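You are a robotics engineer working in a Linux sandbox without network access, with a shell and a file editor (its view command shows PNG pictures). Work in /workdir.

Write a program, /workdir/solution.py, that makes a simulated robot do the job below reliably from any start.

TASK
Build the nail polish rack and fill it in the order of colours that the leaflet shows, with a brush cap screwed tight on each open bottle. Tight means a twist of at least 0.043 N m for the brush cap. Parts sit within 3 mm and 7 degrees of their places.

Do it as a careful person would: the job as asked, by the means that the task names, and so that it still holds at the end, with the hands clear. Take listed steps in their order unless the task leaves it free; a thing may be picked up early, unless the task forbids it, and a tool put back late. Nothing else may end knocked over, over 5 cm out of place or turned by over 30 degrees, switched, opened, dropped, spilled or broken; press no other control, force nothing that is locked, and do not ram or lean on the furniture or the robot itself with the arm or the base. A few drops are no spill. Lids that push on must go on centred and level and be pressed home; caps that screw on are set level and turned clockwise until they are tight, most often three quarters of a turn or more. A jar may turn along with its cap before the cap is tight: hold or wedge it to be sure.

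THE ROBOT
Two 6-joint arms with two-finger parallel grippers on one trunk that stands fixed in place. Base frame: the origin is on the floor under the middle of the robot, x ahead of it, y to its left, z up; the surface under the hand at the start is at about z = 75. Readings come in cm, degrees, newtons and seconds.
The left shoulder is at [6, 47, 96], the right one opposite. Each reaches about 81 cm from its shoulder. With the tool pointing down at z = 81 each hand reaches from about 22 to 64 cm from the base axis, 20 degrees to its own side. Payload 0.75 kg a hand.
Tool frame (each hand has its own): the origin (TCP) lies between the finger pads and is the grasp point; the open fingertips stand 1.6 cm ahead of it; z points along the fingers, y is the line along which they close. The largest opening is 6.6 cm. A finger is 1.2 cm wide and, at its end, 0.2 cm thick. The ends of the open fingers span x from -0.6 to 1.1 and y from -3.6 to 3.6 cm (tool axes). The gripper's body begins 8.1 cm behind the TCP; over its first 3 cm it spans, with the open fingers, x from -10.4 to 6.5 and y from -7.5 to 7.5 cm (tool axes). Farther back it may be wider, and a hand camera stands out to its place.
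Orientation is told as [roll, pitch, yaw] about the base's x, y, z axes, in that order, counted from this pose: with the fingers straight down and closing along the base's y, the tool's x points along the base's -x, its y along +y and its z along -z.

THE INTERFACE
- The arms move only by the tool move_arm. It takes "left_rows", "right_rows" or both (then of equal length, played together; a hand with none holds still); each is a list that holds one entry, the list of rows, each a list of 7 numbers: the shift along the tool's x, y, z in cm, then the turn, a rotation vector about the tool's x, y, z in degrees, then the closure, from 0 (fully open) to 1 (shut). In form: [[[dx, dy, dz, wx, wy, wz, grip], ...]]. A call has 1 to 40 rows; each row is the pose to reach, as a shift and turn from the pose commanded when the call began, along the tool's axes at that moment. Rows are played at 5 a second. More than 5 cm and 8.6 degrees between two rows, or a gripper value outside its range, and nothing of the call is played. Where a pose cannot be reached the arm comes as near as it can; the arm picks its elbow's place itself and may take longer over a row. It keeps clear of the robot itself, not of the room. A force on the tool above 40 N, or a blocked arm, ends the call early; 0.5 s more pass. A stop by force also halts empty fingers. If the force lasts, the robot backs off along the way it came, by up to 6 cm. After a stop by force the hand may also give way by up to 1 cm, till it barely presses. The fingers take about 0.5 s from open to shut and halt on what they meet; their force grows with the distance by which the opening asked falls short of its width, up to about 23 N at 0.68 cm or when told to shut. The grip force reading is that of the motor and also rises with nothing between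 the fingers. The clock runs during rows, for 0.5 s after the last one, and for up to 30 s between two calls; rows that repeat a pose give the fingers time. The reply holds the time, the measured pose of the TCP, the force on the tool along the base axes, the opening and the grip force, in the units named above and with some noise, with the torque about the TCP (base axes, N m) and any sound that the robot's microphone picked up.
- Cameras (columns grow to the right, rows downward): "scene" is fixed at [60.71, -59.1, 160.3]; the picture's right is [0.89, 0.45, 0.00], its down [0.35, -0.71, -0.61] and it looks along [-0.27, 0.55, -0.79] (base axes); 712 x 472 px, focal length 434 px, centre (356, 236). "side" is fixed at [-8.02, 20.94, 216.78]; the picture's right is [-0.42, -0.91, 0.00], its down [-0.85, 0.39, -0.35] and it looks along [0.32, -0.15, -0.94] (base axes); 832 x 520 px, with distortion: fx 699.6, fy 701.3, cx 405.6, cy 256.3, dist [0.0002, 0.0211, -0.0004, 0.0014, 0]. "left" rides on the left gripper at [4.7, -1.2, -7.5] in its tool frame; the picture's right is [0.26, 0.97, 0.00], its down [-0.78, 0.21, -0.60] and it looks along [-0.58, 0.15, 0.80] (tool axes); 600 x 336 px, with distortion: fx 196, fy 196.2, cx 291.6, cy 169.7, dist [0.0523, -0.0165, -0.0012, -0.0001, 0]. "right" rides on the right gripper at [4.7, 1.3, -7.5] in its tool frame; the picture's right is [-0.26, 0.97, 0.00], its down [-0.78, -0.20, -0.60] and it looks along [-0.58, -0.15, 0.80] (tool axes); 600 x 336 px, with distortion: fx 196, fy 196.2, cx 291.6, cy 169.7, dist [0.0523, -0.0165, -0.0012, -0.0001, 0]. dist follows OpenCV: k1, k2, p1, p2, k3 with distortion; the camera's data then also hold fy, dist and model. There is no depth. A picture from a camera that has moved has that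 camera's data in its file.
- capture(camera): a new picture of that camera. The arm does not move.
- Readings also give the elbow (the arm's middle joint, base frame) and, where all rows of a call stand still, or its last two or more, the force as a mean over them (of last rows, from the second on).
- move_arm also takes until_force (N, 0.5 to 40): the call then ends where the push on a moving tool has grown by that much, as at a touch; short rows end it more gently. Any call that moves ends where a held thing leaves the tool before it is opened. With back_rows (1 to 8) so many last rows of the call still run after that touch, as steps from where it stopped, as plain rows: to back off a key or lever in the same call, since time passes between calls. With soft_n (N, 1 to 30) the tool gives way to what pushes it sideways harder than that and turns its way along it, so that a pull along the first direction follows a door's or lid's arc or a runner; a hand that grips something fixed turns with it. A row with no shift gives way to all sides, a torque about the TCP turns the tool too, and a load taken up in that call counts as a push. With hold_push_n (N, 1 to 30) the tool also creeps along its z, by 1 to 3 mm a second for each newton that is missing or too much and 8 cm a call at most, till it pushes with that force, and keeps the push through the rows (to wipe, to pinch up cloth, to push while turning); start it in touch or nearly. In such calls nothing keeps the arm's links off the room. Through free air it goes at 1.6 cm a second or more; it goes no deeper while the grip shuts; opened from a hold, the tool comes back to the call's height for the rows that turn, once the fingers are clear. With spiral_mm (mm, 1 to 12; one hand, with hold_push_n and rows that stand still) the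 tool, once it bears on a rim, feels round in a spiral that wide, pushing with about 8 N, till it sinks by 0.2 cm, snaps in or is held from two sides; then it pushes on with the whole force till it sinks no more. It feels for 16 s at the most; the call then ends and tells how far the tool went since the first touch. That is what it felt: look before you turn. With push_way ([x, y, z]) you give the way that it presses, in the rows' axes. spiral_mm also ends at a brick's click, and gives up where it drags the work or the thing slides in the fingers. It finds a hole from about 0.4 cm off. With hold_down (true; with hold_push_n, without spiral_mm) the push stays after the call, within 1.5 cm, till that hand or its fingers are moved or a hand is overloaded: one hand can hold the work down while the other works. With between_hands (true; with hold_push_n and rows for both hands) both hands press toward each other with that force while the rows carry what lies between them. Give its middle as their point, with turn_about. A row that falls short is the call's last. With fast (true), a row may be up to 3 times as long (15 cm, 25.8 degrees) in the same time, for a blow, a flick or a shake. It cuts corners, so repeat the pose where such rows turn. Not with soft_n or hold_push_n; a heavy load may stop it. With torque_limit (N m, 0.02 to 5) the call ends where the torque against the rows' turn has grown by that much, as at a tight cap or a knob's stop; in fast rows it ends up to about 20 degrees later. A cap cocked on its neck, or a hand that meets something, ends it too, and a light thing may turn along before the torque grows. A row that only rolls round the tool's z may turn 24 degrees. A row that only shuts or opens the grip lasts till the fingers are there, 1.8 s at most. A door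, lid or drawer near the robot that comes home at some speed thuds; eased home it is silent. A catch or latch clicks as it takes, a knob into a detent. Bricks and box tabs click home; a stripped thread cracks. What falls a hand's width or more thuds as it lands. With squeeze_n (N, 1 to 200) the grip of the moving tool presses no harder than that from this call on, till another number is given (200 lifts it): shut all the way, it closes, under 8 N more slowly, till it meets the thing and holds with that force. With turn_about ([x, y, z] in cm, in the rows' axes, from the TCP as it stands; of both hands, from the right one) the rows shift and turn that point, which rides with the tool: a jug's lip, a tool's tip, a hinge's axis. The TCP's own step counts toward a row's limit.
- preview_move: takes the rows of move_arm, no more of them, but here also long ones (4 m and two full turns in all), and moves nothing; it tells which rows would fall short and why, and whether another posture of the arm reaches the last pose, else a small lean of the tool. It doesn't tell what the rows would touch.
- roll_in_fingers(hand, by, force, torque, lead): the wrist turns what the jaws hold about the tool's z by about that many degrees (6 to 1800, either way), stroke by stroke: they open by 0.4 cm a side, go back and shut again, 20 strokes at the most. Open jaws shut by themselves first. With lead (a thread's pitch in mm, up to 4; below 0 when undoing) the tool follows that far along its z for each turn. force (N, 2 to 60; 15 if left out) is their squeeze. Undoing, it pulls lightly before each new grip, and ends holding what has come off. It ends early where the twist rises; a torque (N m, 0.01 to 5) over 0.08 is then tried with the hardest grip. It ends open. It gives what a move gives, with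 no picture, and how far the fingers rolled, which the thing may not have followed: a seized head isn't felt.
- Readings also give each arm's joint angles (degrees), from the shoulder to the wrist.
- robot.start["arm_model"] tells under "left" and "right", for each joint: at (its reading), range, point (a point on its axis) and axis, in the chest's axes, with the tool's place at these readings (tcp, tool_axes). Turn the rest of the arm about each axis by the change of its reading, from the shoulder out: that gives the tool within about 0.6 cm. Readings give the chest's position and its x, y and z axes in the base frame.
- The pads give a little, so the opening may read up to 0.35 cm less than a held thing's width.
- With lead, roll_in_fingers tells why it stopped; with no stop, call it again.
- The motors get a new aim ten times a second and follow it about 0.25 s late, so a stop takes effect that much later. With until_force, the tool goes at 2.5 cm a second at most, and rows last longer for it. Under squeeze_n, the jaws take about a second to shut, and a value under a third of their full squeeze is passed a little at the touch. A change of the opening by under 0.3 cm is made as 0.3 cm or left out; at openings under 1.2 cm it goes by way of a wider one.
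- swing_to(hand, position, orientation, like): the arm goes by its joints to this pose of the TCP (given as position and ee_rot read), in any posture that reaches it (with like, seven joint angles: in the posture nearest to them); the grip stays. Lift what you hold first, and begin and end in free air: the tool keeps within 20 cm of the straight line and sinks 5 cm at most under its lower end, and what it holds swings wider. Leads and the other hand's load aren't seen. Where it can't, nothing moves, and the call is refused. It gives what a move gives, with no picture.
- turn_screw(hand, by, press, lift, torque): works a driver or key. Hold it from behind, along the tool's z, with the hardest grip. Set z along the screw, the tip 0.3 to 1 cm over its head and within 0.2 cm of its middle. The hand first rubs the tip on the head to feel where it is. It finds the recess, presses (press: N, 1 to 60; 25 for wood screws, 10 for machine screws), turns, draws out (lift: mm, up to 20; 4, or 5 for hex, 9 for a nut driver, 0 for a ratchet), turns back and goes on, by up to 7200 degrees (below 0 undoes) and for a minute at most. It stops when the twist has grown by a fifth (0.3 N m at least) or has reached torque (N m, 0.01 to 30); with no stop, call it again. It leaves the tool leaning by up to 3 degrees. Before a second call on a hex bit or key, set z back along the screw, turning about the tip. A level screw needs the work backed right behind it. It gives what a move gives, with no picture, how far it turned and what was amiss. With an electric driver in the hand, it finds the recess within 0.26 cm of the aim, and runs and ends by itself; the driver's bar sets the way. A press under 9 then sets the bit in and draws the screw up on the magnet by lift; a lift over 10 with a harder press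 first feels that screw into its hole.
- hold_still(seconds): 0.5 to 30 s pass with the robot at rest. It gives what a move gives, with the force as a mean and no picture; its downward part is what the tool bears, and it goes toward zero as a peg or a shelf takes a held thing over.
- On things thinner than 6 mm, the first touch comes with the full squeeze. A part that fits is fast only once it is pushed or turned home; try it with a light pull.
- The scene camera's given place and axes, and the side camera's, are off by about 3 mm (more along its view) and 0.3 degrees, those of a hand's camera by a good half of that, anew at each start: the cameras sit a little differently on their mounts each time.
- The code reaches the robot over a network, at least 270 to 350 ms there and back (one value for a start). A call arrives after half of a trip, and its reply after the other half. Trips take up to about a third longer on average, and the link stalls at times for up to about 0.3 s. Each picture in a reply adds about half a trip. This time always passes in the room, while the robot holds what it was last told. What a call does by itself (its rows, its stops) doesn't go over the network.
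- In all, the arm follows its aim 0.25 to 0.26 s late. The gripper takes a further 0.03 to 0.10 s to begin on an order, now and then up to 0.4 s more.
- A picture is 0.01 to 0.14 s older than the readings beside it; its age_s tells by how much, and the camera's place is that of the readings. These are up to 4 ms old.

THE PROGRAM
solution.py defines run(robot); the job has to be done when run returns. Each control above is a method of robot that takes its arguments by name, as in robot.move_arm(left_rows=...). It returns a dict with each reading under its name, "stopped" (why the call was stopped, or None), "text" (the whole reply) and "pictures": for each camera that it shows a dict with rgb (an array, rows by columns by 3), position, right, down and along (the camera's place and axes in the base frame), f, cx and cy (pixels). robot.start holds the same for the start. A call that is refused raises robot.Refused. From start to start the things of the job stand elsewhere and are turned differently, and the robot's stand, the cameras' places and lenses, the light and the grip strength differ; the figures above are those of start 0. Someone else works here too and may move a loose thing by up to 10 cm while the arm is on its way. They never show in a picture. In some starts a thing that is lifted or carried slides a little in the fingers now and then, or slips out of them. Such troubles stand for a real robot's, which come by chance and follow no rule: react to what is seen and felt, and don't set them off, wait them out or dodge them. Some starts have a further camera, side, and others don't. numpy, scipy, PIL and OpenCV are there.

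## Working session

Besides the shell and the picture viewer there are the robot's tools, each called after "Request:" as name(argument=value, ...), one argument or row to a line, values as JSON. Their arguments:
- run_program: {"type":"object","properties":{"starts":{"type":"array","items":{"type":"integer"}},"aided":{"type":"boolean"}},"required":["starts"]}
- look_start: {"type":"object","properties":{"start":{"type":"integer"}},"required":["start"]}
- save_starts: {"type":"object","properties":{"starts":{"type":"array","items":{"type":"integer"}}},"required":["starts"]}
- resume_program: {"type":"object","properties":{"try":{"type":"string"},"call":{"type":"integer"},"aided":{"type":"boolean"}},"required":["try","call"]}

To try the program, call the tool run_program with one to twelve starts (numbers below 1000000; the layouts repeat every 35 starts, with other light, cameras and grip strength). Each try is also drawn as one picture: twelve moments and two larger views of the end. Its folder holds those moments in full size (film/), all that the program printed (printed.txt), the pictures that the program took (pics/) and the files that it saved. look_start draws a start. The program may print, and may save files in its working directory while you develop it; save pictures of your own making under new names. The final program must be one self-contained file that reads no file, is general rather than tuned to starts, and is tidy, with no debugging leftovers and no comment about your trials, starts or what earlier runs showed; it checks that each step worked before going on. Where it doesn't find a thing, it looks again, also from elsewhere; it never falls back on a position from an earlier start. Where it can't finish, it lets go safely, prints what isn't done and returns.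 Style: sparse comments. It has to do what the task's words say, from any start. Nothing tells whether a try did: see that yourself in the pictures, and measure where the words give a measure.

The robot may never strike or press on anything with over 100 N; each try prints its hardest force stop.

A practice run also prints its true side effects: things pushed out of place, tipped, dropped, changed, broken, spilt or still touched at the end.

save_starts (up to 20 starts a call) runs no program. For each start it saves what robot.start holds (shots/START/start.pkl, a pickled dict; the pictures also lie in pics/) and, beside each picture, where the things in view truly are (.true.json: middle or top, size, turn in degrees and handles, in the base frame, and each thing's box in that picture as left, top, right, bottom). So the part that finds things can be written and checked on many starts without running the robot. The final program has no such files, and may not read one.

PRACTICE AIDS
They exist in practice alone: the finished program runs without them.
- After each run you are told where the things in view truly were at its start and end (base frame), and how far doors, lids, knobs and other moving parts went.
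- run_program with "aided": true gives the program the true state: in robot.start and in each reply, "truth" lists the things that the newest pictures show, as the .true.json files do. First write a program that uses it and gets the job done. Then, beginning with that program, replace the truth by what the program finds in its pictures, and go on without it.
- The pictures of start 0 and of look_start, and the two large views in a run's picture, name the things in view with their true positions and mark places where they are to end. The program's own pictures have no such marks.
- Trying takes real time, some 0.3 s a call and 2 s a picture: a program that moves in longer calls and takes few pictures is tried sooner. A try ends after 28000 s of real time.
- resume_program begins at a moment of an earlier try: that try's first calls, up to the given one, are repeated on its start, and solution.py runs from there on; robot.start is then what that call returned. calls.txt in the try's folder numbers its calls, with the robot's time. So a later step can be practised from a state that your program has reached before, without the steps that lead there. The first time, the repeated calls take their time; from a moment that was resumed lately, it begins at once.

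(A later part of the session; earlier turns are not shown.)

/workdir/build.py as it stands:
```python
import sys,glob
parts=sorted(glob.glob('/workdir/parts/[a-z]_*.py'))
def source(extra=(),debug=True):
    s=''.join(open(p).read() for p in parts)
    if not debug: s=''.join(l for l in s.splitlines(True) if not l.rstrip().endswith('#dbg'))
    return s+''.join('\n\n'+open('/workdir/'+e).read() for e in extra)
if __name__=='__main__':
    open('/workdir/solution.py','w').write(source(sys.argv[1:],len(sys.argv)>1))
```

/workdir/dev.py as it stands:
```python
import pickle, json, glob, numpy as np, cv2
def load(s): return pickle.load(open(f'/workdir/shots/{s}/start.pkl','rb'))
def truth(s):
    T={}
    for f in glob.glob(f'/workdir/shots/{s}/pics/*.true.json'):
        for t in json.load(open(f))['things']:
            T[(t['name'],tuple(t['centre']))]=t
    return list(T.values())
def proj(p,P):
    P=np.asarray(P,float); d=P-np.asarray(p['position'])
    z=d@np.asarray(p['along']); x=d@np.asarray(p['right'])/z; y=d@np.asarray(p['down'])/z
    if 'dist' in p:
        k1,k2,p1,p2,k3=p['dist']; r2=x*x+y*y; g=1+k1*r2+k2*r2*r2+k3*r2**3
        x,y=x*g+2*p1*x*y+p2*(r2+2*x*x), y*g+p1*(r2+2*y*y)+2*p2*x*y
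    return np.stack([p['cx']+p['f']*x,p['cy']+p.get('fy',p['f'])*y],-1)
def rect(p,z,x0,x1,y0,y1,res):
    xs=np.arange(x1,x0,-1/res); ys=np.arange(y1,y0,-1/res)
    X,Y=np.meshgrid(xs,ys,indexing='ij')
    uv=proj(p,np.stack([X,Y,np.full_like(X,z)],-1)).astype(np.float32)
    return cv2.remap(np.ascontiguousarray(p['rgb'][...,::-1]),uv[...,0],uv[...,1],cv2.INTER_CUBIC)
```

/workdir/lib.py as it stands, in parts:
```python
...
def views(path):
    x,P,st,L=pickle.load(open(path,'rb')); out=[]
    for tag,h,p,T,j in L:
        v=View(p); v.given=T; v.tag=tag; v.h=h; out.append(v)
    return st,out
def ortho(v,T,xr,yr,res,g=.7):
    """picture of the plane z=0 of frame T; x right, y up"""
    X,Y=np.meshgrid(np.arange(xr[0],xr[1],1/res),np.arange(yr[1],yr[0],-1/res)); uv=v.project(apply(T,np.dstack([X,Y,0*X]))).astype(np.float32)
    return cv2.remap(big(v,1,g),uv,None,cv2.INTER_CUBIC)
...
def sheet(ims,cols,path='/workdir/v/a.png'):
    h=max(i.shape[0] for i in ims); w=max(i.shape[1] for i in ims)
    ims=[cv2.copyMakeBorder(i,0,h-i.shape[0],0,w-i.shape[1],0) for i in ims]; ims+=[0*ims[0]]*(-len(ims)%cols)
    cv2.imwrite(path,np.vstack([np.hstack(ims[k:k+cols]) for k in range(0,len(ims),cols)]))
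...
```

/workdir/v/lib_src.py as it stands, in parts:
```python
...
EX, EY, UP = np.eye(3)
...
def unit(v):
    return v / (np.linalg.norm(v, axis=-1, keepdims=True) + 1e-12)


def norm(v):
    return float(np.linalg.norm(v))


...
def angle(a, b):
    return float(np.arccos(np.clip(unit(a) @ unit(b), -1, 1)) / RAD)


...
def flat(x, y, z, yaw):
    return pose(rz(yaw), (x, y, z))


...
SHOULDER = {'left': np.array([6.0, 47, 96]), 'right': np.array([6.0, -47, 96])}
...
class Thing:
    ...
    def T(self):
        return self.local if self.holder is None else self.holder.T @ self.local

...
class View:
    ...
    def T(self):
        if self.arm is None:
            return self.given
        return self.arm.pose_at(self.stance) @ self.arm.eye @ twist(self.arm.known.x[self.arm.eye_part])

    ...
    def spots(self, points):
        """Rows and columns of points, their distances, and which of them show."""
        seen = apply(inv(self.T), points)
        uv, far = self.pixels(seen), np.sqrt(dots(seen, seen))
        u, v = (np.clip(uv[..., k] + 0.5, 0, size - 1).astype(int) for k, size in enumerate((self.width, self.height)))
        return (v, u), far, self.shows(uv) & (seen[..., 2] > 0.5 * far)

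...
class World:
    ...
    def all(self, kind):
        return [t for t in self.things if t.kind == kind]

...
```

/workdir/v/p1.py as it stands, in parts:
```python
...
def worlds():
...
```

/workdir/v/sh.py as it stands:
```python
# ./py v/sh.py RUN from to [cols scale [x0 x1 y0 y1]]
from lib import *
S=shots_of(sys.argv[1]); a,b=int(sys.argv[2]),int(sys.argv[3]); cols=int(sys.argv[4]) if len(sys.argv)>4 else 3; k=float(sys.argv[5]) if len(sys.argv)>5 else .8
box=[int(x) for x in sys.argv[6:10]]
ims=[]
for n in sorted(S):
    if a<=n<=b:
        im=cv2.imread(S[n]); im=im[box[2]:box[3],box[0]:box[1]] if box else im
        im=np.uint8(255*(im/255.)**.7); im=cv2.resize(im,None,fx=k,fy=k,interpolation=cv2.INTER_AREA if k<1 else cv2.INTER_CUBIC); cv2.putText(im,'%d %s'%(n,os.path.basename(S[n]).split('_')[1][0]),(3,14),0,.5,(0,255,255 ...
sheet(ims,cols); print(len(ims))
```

View /workdir/v/a.png

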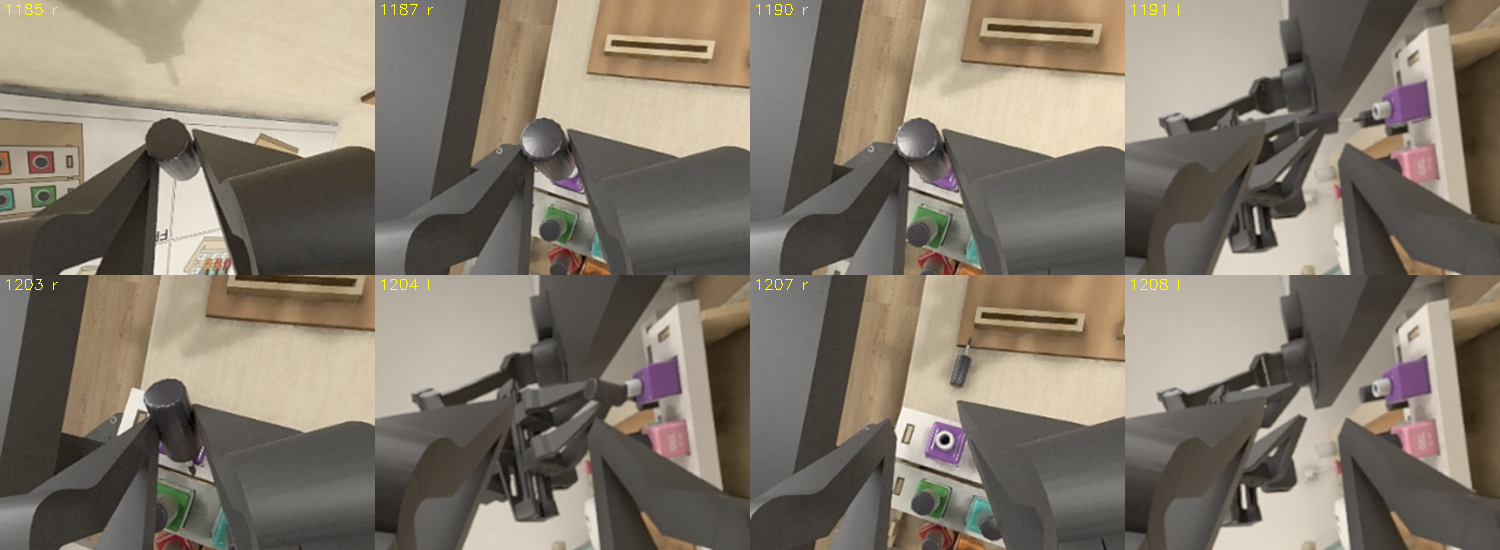

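```bash
cd /workdir && awk '/surveyed/{on=1} on' runs/040_start19/log.txt | sed -E 's/  */ /g' | awk '/^LEG/{printf "\n%s %s:", $2,$3; t=$2} /^ ([a-z]+ bottle|cap) b/{ if ($1==t || t=="cap") printf " %s%s/%s", ($1=="cap"||t!="cap")?"":"B", $(NF-2-($NF=="NO")), $(NF-1-($NF=="NO"))} /^(at grasp|in hand|hover|sunk|END|stroke)/{printf " |%s",substr($1,1,2)}' | tail -15; sed -n 1,95p parts/e_vision.py
```

```text
brown bottle: n57/s0.98 n58/s0.93 |at n36/s0.78 |in n36/s0.81 n36/s0.75 |ho n36/s0.78 |su n49/s0.94 |EN
pink bottle: n58/s1.00 n64/s0.87 |at n48/s0.78 |in n46/s0.50 n46/s0.52 |ho n36/s0.76 |su n39/s0.97 |EN
purple bottle: n80/s0.90 n83/s0.84 |at n59/s0.83 |in n59/s0.87 n59/s0.88 |ho n40/s0.88 |su n57/s0.97 |EN
blue bottle: n70/s0.67 n87/s0.66 |at n56/s0.77 |in n56/s0.41 n56/s0.35 |ho n43/s0.54 |su n55/s0.53 |EN
teal bottle: n57/s0.95 n57/s0.91 |at n47/s0.83 |in n48/s0.70 n47/s0.70 |ho n38/s0.80 |su n39/s0.95 |EN
green bottle: n84/s0.78 n105/s0.69 |at n61/s0.84 |in n61/s0.76 n61/s0.64 |ho n44/s0.53 |su n66/s0.63 |EN
yellow bottle: n86/s0.69 n104/s0.69 |at n60/s0.82 |in n60/s0.82 n60/s0.87 |ho n44/s0.74 |su n77/s0.55 |EN
orange bottle: n66/s0.62 n88/s0.65 |at n52/s0.59 |in n49/s0.70 n50/s0.65 |ho n38/s0.59 |su n57/s0.63 |EN
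red bottle: n71/s0.75 n83/s0.78 |at n51/s0.72 |in n46/s0.42 n46/s0.39 |ho n25/s0.61 |su n52/s0.71 |EN
cap right: n52/s0.88 n65/s0.96 |at n39/s0.83 |in n38/s0.79 n85/s0.75 Bn72/s0.83 |ho n57/s0.53 Bn48/s0.82 |su n102/s0.69 |EN Bn21/s0.73 n45/s0.75 Bn19/s0.89 n44/s0.65 |st Bn20/s0.84 n45/s0.57 |st Bn26/s0.87 n44/s0.64 |st
cap right: n58/s0.86 n68/s0.88 |at n43/s0.83 |in n40/s0.74 Bn31/s0.70 n98/s0.71 Bn102/s0.68 |ho n80/s0.70 Bn34/s0.46 |su n99/s0.78 |EN Bn18/s0.24 n46/s0.62 Bn18/s0.28 n39/s0.66 |st Bn18/s0.17 n38/s0.60 |st Bn30/s0.44 n43/s0.65 |st
cap right: n66/s0.81 n64/s0.87 |at n39/s0.67 |in n38/s0.72 n38/s0.78 |ho n38/s0.63 |su n67/s0.87 |EN
cap right: n56/s0.85 n51/s0.63 |at n14/s0.78 |in Bn20/s0.63 n57/s0.35 Bn62/s0.80 |ho n57/s0.56 Bn54/s0.73 |su n61/s0.54 Bn69/s0.74 |ho n49/s0.30 Bn48/s0.69 |su n71/s0.53 |EN Bn20/s0.58 n46/s0.84 Bn21/s0.66 n46/s0.77 |st Bn20/s0.77 n43/s0.72 |st Bn19/s0.85 n44/s0.56 |st
cap right: n62/s0.97 n70/s0.90 |at n38/s0.76 |in n36/s0.83 n36/s0.71 |ho n36/s0.70 |su n68/s0.64 |EN
cap right: n60/s0.87 n62/s0.86 |at n19/s0.79 |in n18/s0.86 Bn24/s0.69 n64/s0.75 Bn61/s0.77 |ho n51/s0.66 Bn33/s0.80 |su n76/s0.54 |EN Bn23/s0.52 n44/s0.70 Bn23/s0.60 n45/s0.82 |st Bn32/s0.69 n46/s0.65 |st Bn23/s0.91 n45/s0.63 |st

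# ---------------------------------------------------------------- pictures and edges

class View:
    """A picture with its camera. The place of a hand's camera follows from the filter."""

    def __init__(self, picture, arm=None):
        self.rgb = np.ascontiguousarray(picture['rgb'][..., :3], np.uint8)
        self.height, self.width = self.rgb.shape[:2]
        self.focal = np.array([picture['f'], picture.get('fy', picture['f'])])
        self.centre = np.array([picture['cx'], picture['cy']]) - 0.5
        self.lens = np.array(picture.get('dist', np.zeros(5)), float)
        self.given = pose(frame(picture['along'], picture['right']), picture['position'])
        self.arm, self.cache = arm, {}
        self.clear = np.ones((self.height, self.width), bool)
        if arm:
            self.stance, self.opening = arm.stance, arm.width
            self.mask_fingers()

    def mask_fingers(self):
        covered = np.zeros((self.height, self.width), np.uint8)
        eye = inv(self.arm.eye @ twist(self.arm.known.x[self.arm.eye_part]))
        for front, back in zip(FINGER, FINGER[1:]):
            corners = np.array([(c[i], c[j], c[0]) for c in (front, back) for i in (1, 2) for j in (3, 4)])
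            for half in np.split(both_fingers(corners, self.opening), 2):
                hull = cv2.convexHull(np.round(self.pixels(apply(eye, half))).astype(np.int32))
                cv2.fillConvexPoly(covered, hull, 1)
        self.clear = cv2.dilate(covered, np.ones((5, 5), np.uint8)) == 0

    def unmasked(self):
        twin = copy.copy(self)
        twin.clear, twin.cache = np.ones_like(self.clear), {}
        return twin

    @property
    def T(self):
        if self.arm is None:
            return self.given
        return self.arm.pose_at(self.stance) @ self.arm.eye @ twist(self.arm.known.x[self.arm.eye_part])

    def jacobian(self):
        if self.arm is None:
            return 0
        return self.arm.jacobian(self.stance) + self.arm.known.own(self.arm.eye_part, self.T)

    def slack(self):
        """Spread of the camera's pose that the filter does not keep."""
        if self.arm is None:
            return np.array([0.3, 0.3, 0.5, 0.3, 0.3, 0.3])
        return np.repeat([0.018, 0.035], 3) if self.stance is self.arm.stance else WANDER

    def kept(self, name, make):
        if name not in self.cache:
            self.cache[name] = make()
        return self.cache[name]

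    @property
    def image(self):
        return self.kept('image', lambda: cv2.GaussianBlur(self.rgb.astype(np.float32), (0, 0), 0.6))

    @property
    def tones(self):
        return self.kept('tones', lambda: tone_cell(self.image / self.arm.white))

    def spots(self, points):
        """Rows and columns of points, their distances, and which of them show."""
        seen = apply(inv(self.T), points)
        uv, far = self.pixels(seen), np.sqrt(dots(seen, seen))
        u, v = (np.clip(uv[..., k] + 0.5, 0, size - 1).astype(int) for k, size in enumerate((self.width, self.height)))
        return (v, u), far, self.shows(uv) & (seen[..., 2] > 0.5 * far)

    def pixels(self, seen):
        z = np.maximum(seen[..., 2], 0.3)
        x, y = seen[..., 0] / z, seen[..., 1] / z
        k1, k2, p1, p2, k3 = self.lens
        r2 = np.minimum(x * x + y * y, 3.6)
        gain = 1 + r2 * (k1 + r2 * (k2 + r2 * k3))
        return np.stack([x * gain + 2 * p1 * x * y + p2 * (r2 + 2 * x * x),
                         y * gain + 2 * p2 * x * y + p1 * (r2 + 2 * y * y)], -1) * self.focal + self.centre

    def project(self, points):
        return self.pixels(apply(inv(self.T), points))

    def sample(self, image, uv):
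        flat_uv = uv.astype(np.float32).reshape(-1, uv.shape[-2], 2)
        found = cv2.remap(image, flat_uv, None, cv2.INTER_LINEAR, borderMode=cv2.BORDER_REPLICATE)
        return found.reshape(uv.shape[:-1] + image.shape[2:])

    def shows(self, uv):
        u, v = (np.clip(uv[..., k] + 0.5, 0, size - 1).astype(int) for k, size in enumerate((self.width, self.height)))
        return (u > 1) & (u < self.width - 2) & (v > 1) & (v < self.height - 2) & self.clear[v, u]

    def slopes(self):
        def make():
```

```bash
cd /workdir && ./lg 040_start19 'twist|stopped' 150 | head -24; ./lg 040_start15 'twist stop' 150 | awk 'NR%3==0'; ./lg 040_start19 'hover|near|press|sunk|LEG' 90 | sed -n '1,32p'
```

```text
twister [-.02 -.05 .08] .55
twister [.04 .06 -.22] .31
twister [.04 -.05 .03] .03
 #564 stopped: stopped in row 13 (left hand): the torque grew by the amount asked; the commanded pose is now the measured one
twist stop [-66.2] F [-5. 8. -2.] w 1.68
 #565 stopped: stopped in row 3 (left hand): the torque grew by the amount asked; the commanded pose is now the measured one
twist stop [-66.2, -63.1] F [-6. 10. -3.] w 1.72
 #566 stopped: stopped in row 11 (left hand): the torque grew by the amount asked; the commanded pose is now the measured one
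twist stop [-66.2, -63.1, -36.7] F [-7. 10. -2.] w 1.68
twister [-.03 -.01 .1 ] .55
twister [-.06 .06 -.13] .26
twister [.12 -.04 .04] .00
 #629 stopped: stopped in row 13 (left hand): the torque grew by the amount asked; the commanded pose is now the measured one
twist stop [-61.0] F [-. 1. .] w 1.68
 #630 stopped: stopped in row 4 (left hand): the torque grew by the amount asked; the commanded pose is now the measured one
twist stop [-61.0, -57.0] F [. . -.] w 1.72
 #631 stopped: stopped in row 4 (left hand): the torque grew by the amount asked; the commanded pose is now the measured one
twist stop [-61.0, -57.0, -52.8] F [-1. . .] w 1.72
twister [-.05 -.02 -.14] .67
twister [.04 -.02 -.03] .29
twister [.16 .03 . ] .00
 #741 stopped: stopped in row 15 (left hand): the torque grew by the amount asked; the commanded pose is now the measured one
twist stop [-50.6] F [1. -. 2.] w 1.68
 #742 stopped: stopped in row 4 (left hand): the torque grew by the amount asked; the commanded pose is now the measured one
twist stop [-48.2, -18.9, -15.4] F [5. -7. 1.] w 1.72
twist stop [-58.3, -55.6, -50.4] F [-. . .] w 1.72
twist stop [-59.3, -35.0, -31.8] F [2. -4. 2.] w 1.72
LEG side left .05 .05 True w .60 tilts 7.38 7.50 [.6 2.4 .6 1.8]
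hover [.11 -.11 2.24] [.03 .19 .11 1.91 .24 .34]
near [.08 -. 1.51]
press .50 0 .12 [. -.03 .6 ] F [2. -1. 9.] w .48
press .20 1.00 .00 [.06 -.05 .59] F [7. -8. 17.] w .48
press .19 3.00 .15 [.05 -.07 .59] F [-10. 10. 13.] w .48
press .19 5.00 .15 [.06 -.1 .58] F [6. -8. 18.] w .48
sunk [.06 . .58] .70 .61
hover [-.02 .12 1.36] [.02 .03 .03 .18 .2 .21]
near [.01 .05 1.47]
press .50 0 .12 [-.08 .2 .37] F [4. -4. 10.] w .48
press -.03 1.00 .00 [-.07 .18 .36] F [7. -8. 17.] w .48
press -.04 3.00 .15 [-.06 .15 .37] F [1. -. 14.] w .48
press -.03 5.00 .15 [-.03 .15 .35] F [-4. 2. 16.] w .48
sunk [-.07 .17 .13] .91 .15
LEG side left .00 .00 True w .60 tilts .16 .01 [.6 2.4 .6 1.8]
hover [.05 .32 1.69] [.02 .04 .04 .24 .15 .15]
near [.06 .03 1.32]
press .50 0 .12 [-.11 .14 .42] F [-2. 2. 5.] w .48
press .02 1.00 .00 [-.11 .14 .08] F [1. . 5.] w .48
press -.15 1.00 .00 [-.11 .12 -.06] F [-4. 11. 5.] w .48
sunk [-.03 .01 -.03] .37 .01
LEG tier left .08 .08 True w 4.20 tilts 7.50 7.51 [.35 5.4 .6 5.4 ]
hover [.05 .14 1.86] [.03 .02 .02 .21 .11 .11]
near [-.02 .04 1.86]
press .90 0 .15 [.09 -.01 .78] F [. -1. 3.] w 4.08
press .38 1.00 .00 [.03 -.04 .47] F [-4. 9. 2.] w 4.08
press .07 1.00 .00 [.14 -.18 .21] F [-1. 3. 4.] w 4.08
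press -.15 1.00 .00 [.09 -.19 .04] F [-7. 15. 6.] w 4.08
sunk [.09 -.1 .04] .19 .06
LEG tier left .00 .00 True w 4.20 tilts .23 .03 [.43 6. .6 5.4 ]
hover [-.08 .14 2.08] [.03 .02 .02 .21 .11 .1 ]
```

```bash
cd /workdir && awk '/LEG side/{n++} n==1' runs/040_start19/log.txt | sed -E 's/  */ /g' | cut -c1-100 | grep -v tray | head -32; sed -n '91,135p' runs/040_start19/calls.txt | awk '{printf "%s:%s%s ",$1,$2,($4=="capture"?"c":"")}'; ./py v/sh.py 040_start19 100 125 3 .8
```

```text
LEG side left 0.05 0.05 True w 0.60 tilts 7.38 7.50 [0.6 2.4 0.6 1.8]
 base b1.5 n57 s0.99 x1 
 side b1.4 n132 s0.73 x1 
 base b1.0 n27 s1.00 x0 
 side b1.8 n132 s0.71 x0 
at grasp [0.02 0.07 0.21] F [ 2. -1. 6.] w 2.44
 base b0.9 n63 s0.96 x1 
 side b2.2 n38 s0.80 x6 
in hand [-0.1 -0.06 0.31 -0.5 3.35 1.43] [0.02 0.07 0.1 2.04 0.23 0.33] 0.48
 base b1.2 n109 s0.99 x9 
 side b0.7 n36 s0.58 x2 
 base b1.3 n238 s0.82 x6 
 side b1.3 n146 s0.45 x5 NO
hover [ 0.11 -0.11 2.24] [0.03 0.19 0.11 1.91 0.24 0.34]
near [ 0.08 -0. 1.51]
press 0.50 0 0.12 [ 0. -0.03 0.6 ] F [ 2. -1. 9.] w 0.48
press 0.20 1.00 0.00 [ 0.06 -0.05 0.59] F [ 7. -8. 17.] w 0.48
press 0.19 3.00 0.15 [ 0.05 -0.07 0.59] F [-10. 10. 13.] w 0.48
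press 0.19 5.00 0.15 [ 0.06 -0.1 0.58] F [ 6. -8. 18.] w 0.48
 base b0.8 n189 s0.82 x5 
 side b1.8 n108 s0.52 x5 
sunk [0.06 0. 0.58] 0.70 0.61
 base b0.6 n225 s0.82 x5 
 side b0.8 n149 s0.69 x26 
hover [-0.02 0.12 1.36] [0.02 0.03 0.03 0.18 0.2 0.21]
near [0.01 0.05 1.47]
press 0.50 0 0.12 [-0.08 0.2 0.37] F [ 4. -4. 10.] w 0.48
press -0.03 1.00 0.00 [-0.07 0.18 0.36] F [ 7. -8. 17.] w 0.48
press -0.04 3.00 0.15 [-0.06 0.15 0.37] F [ 1. -0. 14.] w 0.48
press -0.03 5.00 0.15 [-0.03 0.15 0.35] F [-4. 2. 16.] w 0.48
 base b0.7 n192 s0.80 x22 
 side b1.3 n111 s0.82 x19 
91:226.1 92:230.5 93:230.9c 94:233.3 95:233.7c 96:236.2 97:238.6 98:240.6 99:242.6 100:243.0c 101:247.8 102:248.2c 103:250.5 104:257.9 105:258.4c 106:258.9c 107:261.1 108:262.8 109:264.6 110:266.1 111:267.6 112:271.9 113:273.6 114:277.9 115:282.2 116:283.7 117:284.1c 118:284.7c 119:287.0 120:288.5 121:288.9c 122:289.6c 123:291.4 124:295.6 125:297.4 126:301.7 127:306.1 128:307.6 129:308.0c 130:308.6c 131:311.6 132:314.7 133:315.1c 134:315.6c 135:322.7 8
```

View /workdir/v/a.png

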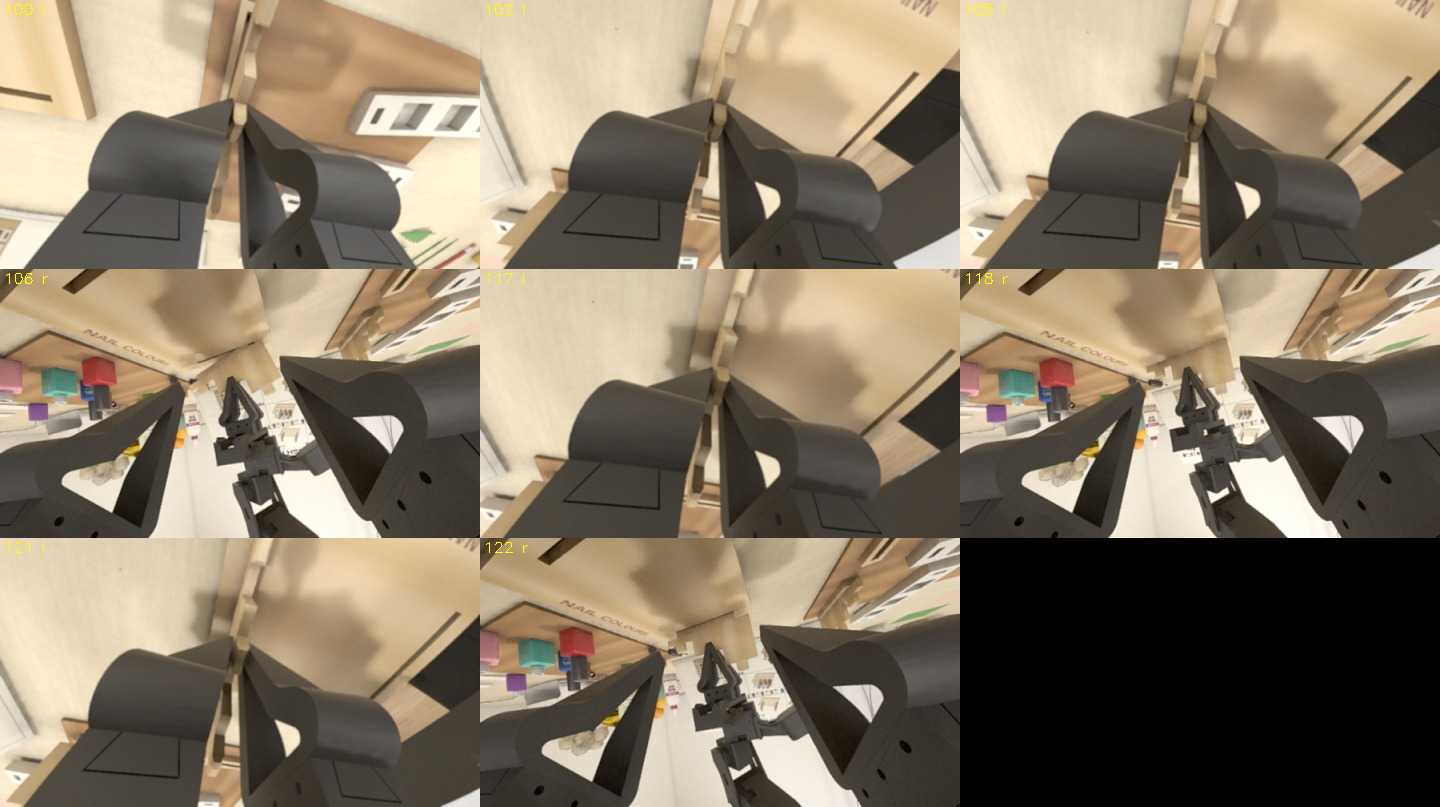

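```bash
cd /workdir && cat > v/p3.py <<'EOF'
from lib import *
import importlib.util
spec=importlib.util.spec_from_file_location('p1','v/p1.py'); p1=importlib.util.module_from_spec(spec); spec.loader.exec_module(p1)
cases={14:'red',26:'blue',12:'orange',22:'red'}
ims=[]
for n,W in p1.worlds():
    t=[b for b in W.things if b.colour==cases[n]][0]; x,y,_=p=t.middle; V=sum(W.views.values(),[]) if isinstance(W.views,dict) else W.views[0]+W.views[1]
    print(n,p,angle(t.T[:3,2],UP),t.T[:3,2],[round(norm((p-s)[:2])) for s in SHOULDER.values()],W.all('base')[0].at,W.edge)
    def sc(v):
        at,far,shown=v.spots(p+np.array([[0,0,0],[5,0,0],[-5,0,0],[0,5,0],[0,-5,0]])); r=unit(v.T[:3,3]-p)
        return shown.mean()**2*r[2]**4/far[0]
    for v in V: v.cache={}
    v=max(V,key=sc); h=18
    im=ortho(v,flat(x,y,76.5,-90),(-h,h),(-h,h),180/h); cv2.putText(im,'%d %.0f %.0f'%(n,x,y),(3,14),0,.5,(0,255,255),1); ims.append(im)
sheet(ims,4)
EOF
./py v/p3.py 12 14 22 26
```

```text
12 [ 40.21 -13.08  76.25] 89.04223551856136 [0.46 0.89 0.02] [69, 48] [36.11  0.88 75.76] 18.490617729596835
14 [ 47.65 -14.11  76.15] 88.76252520755202 [0.31 0.95 0.02] [74, 53] [50.08  2.   75.76] 24.281825769946806
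22 [ 42.25 -13.84  76.31] 92.7544501311613 [-0.83  0.55 -0.05] [71, 49] [44.27 -1.49 75.76] 18.418213190425547
26 [ 46.44 -22.59  76.9 ] 70.02286119200345 [-0.58  0.74  0.34] [80, 47] [47.9  -9.14 75.76] 28.95472744706059
```

View /workdir/v/a.png

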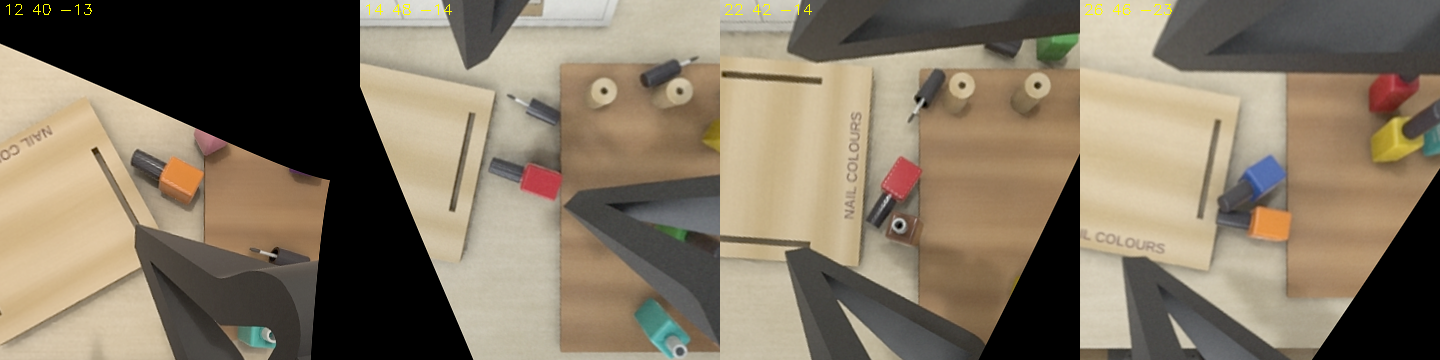

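```bash
cd /workdir && wc -l parts/* src/* && df -h . | tail -1
```

```text
   190 parts/a_math.py
   176 parts/b_shapes.py
    58 parts/c_gripper.py
   143 parts/d_filter.py
    56 parts/d_palette.py
   257 parts/e_vision.py
   244 parts/f_arm.py
   231 parts/g_world.py
    70 parts/h_find.py
   149 parts/h_small.py
    58 parts/h_space.py
   273 parts/i_plan.py
   158 parts/j_handle.py
   206 parts/k_survey.py
    91 parts/l_site.py
   102 parts/m_screw.py
   171 parts/n_job.py
    23 src/dev.py
    50 src/exp2.py
    57 src/exp3.py
    40 src/exp4.py
    45 src/harness.py
    35 src/kin.py
    62 src/vis0.py
    51 src/x1.py
    16 src/x2.py
    13 src/x3.py
     6 src/x4.py
    20 src/x5.py
    75 src/xc.py
     6 src/xd.py
    27 src/y1.py
  3159 total
/dev/vda        252G  4.9G   77G   6% /
```

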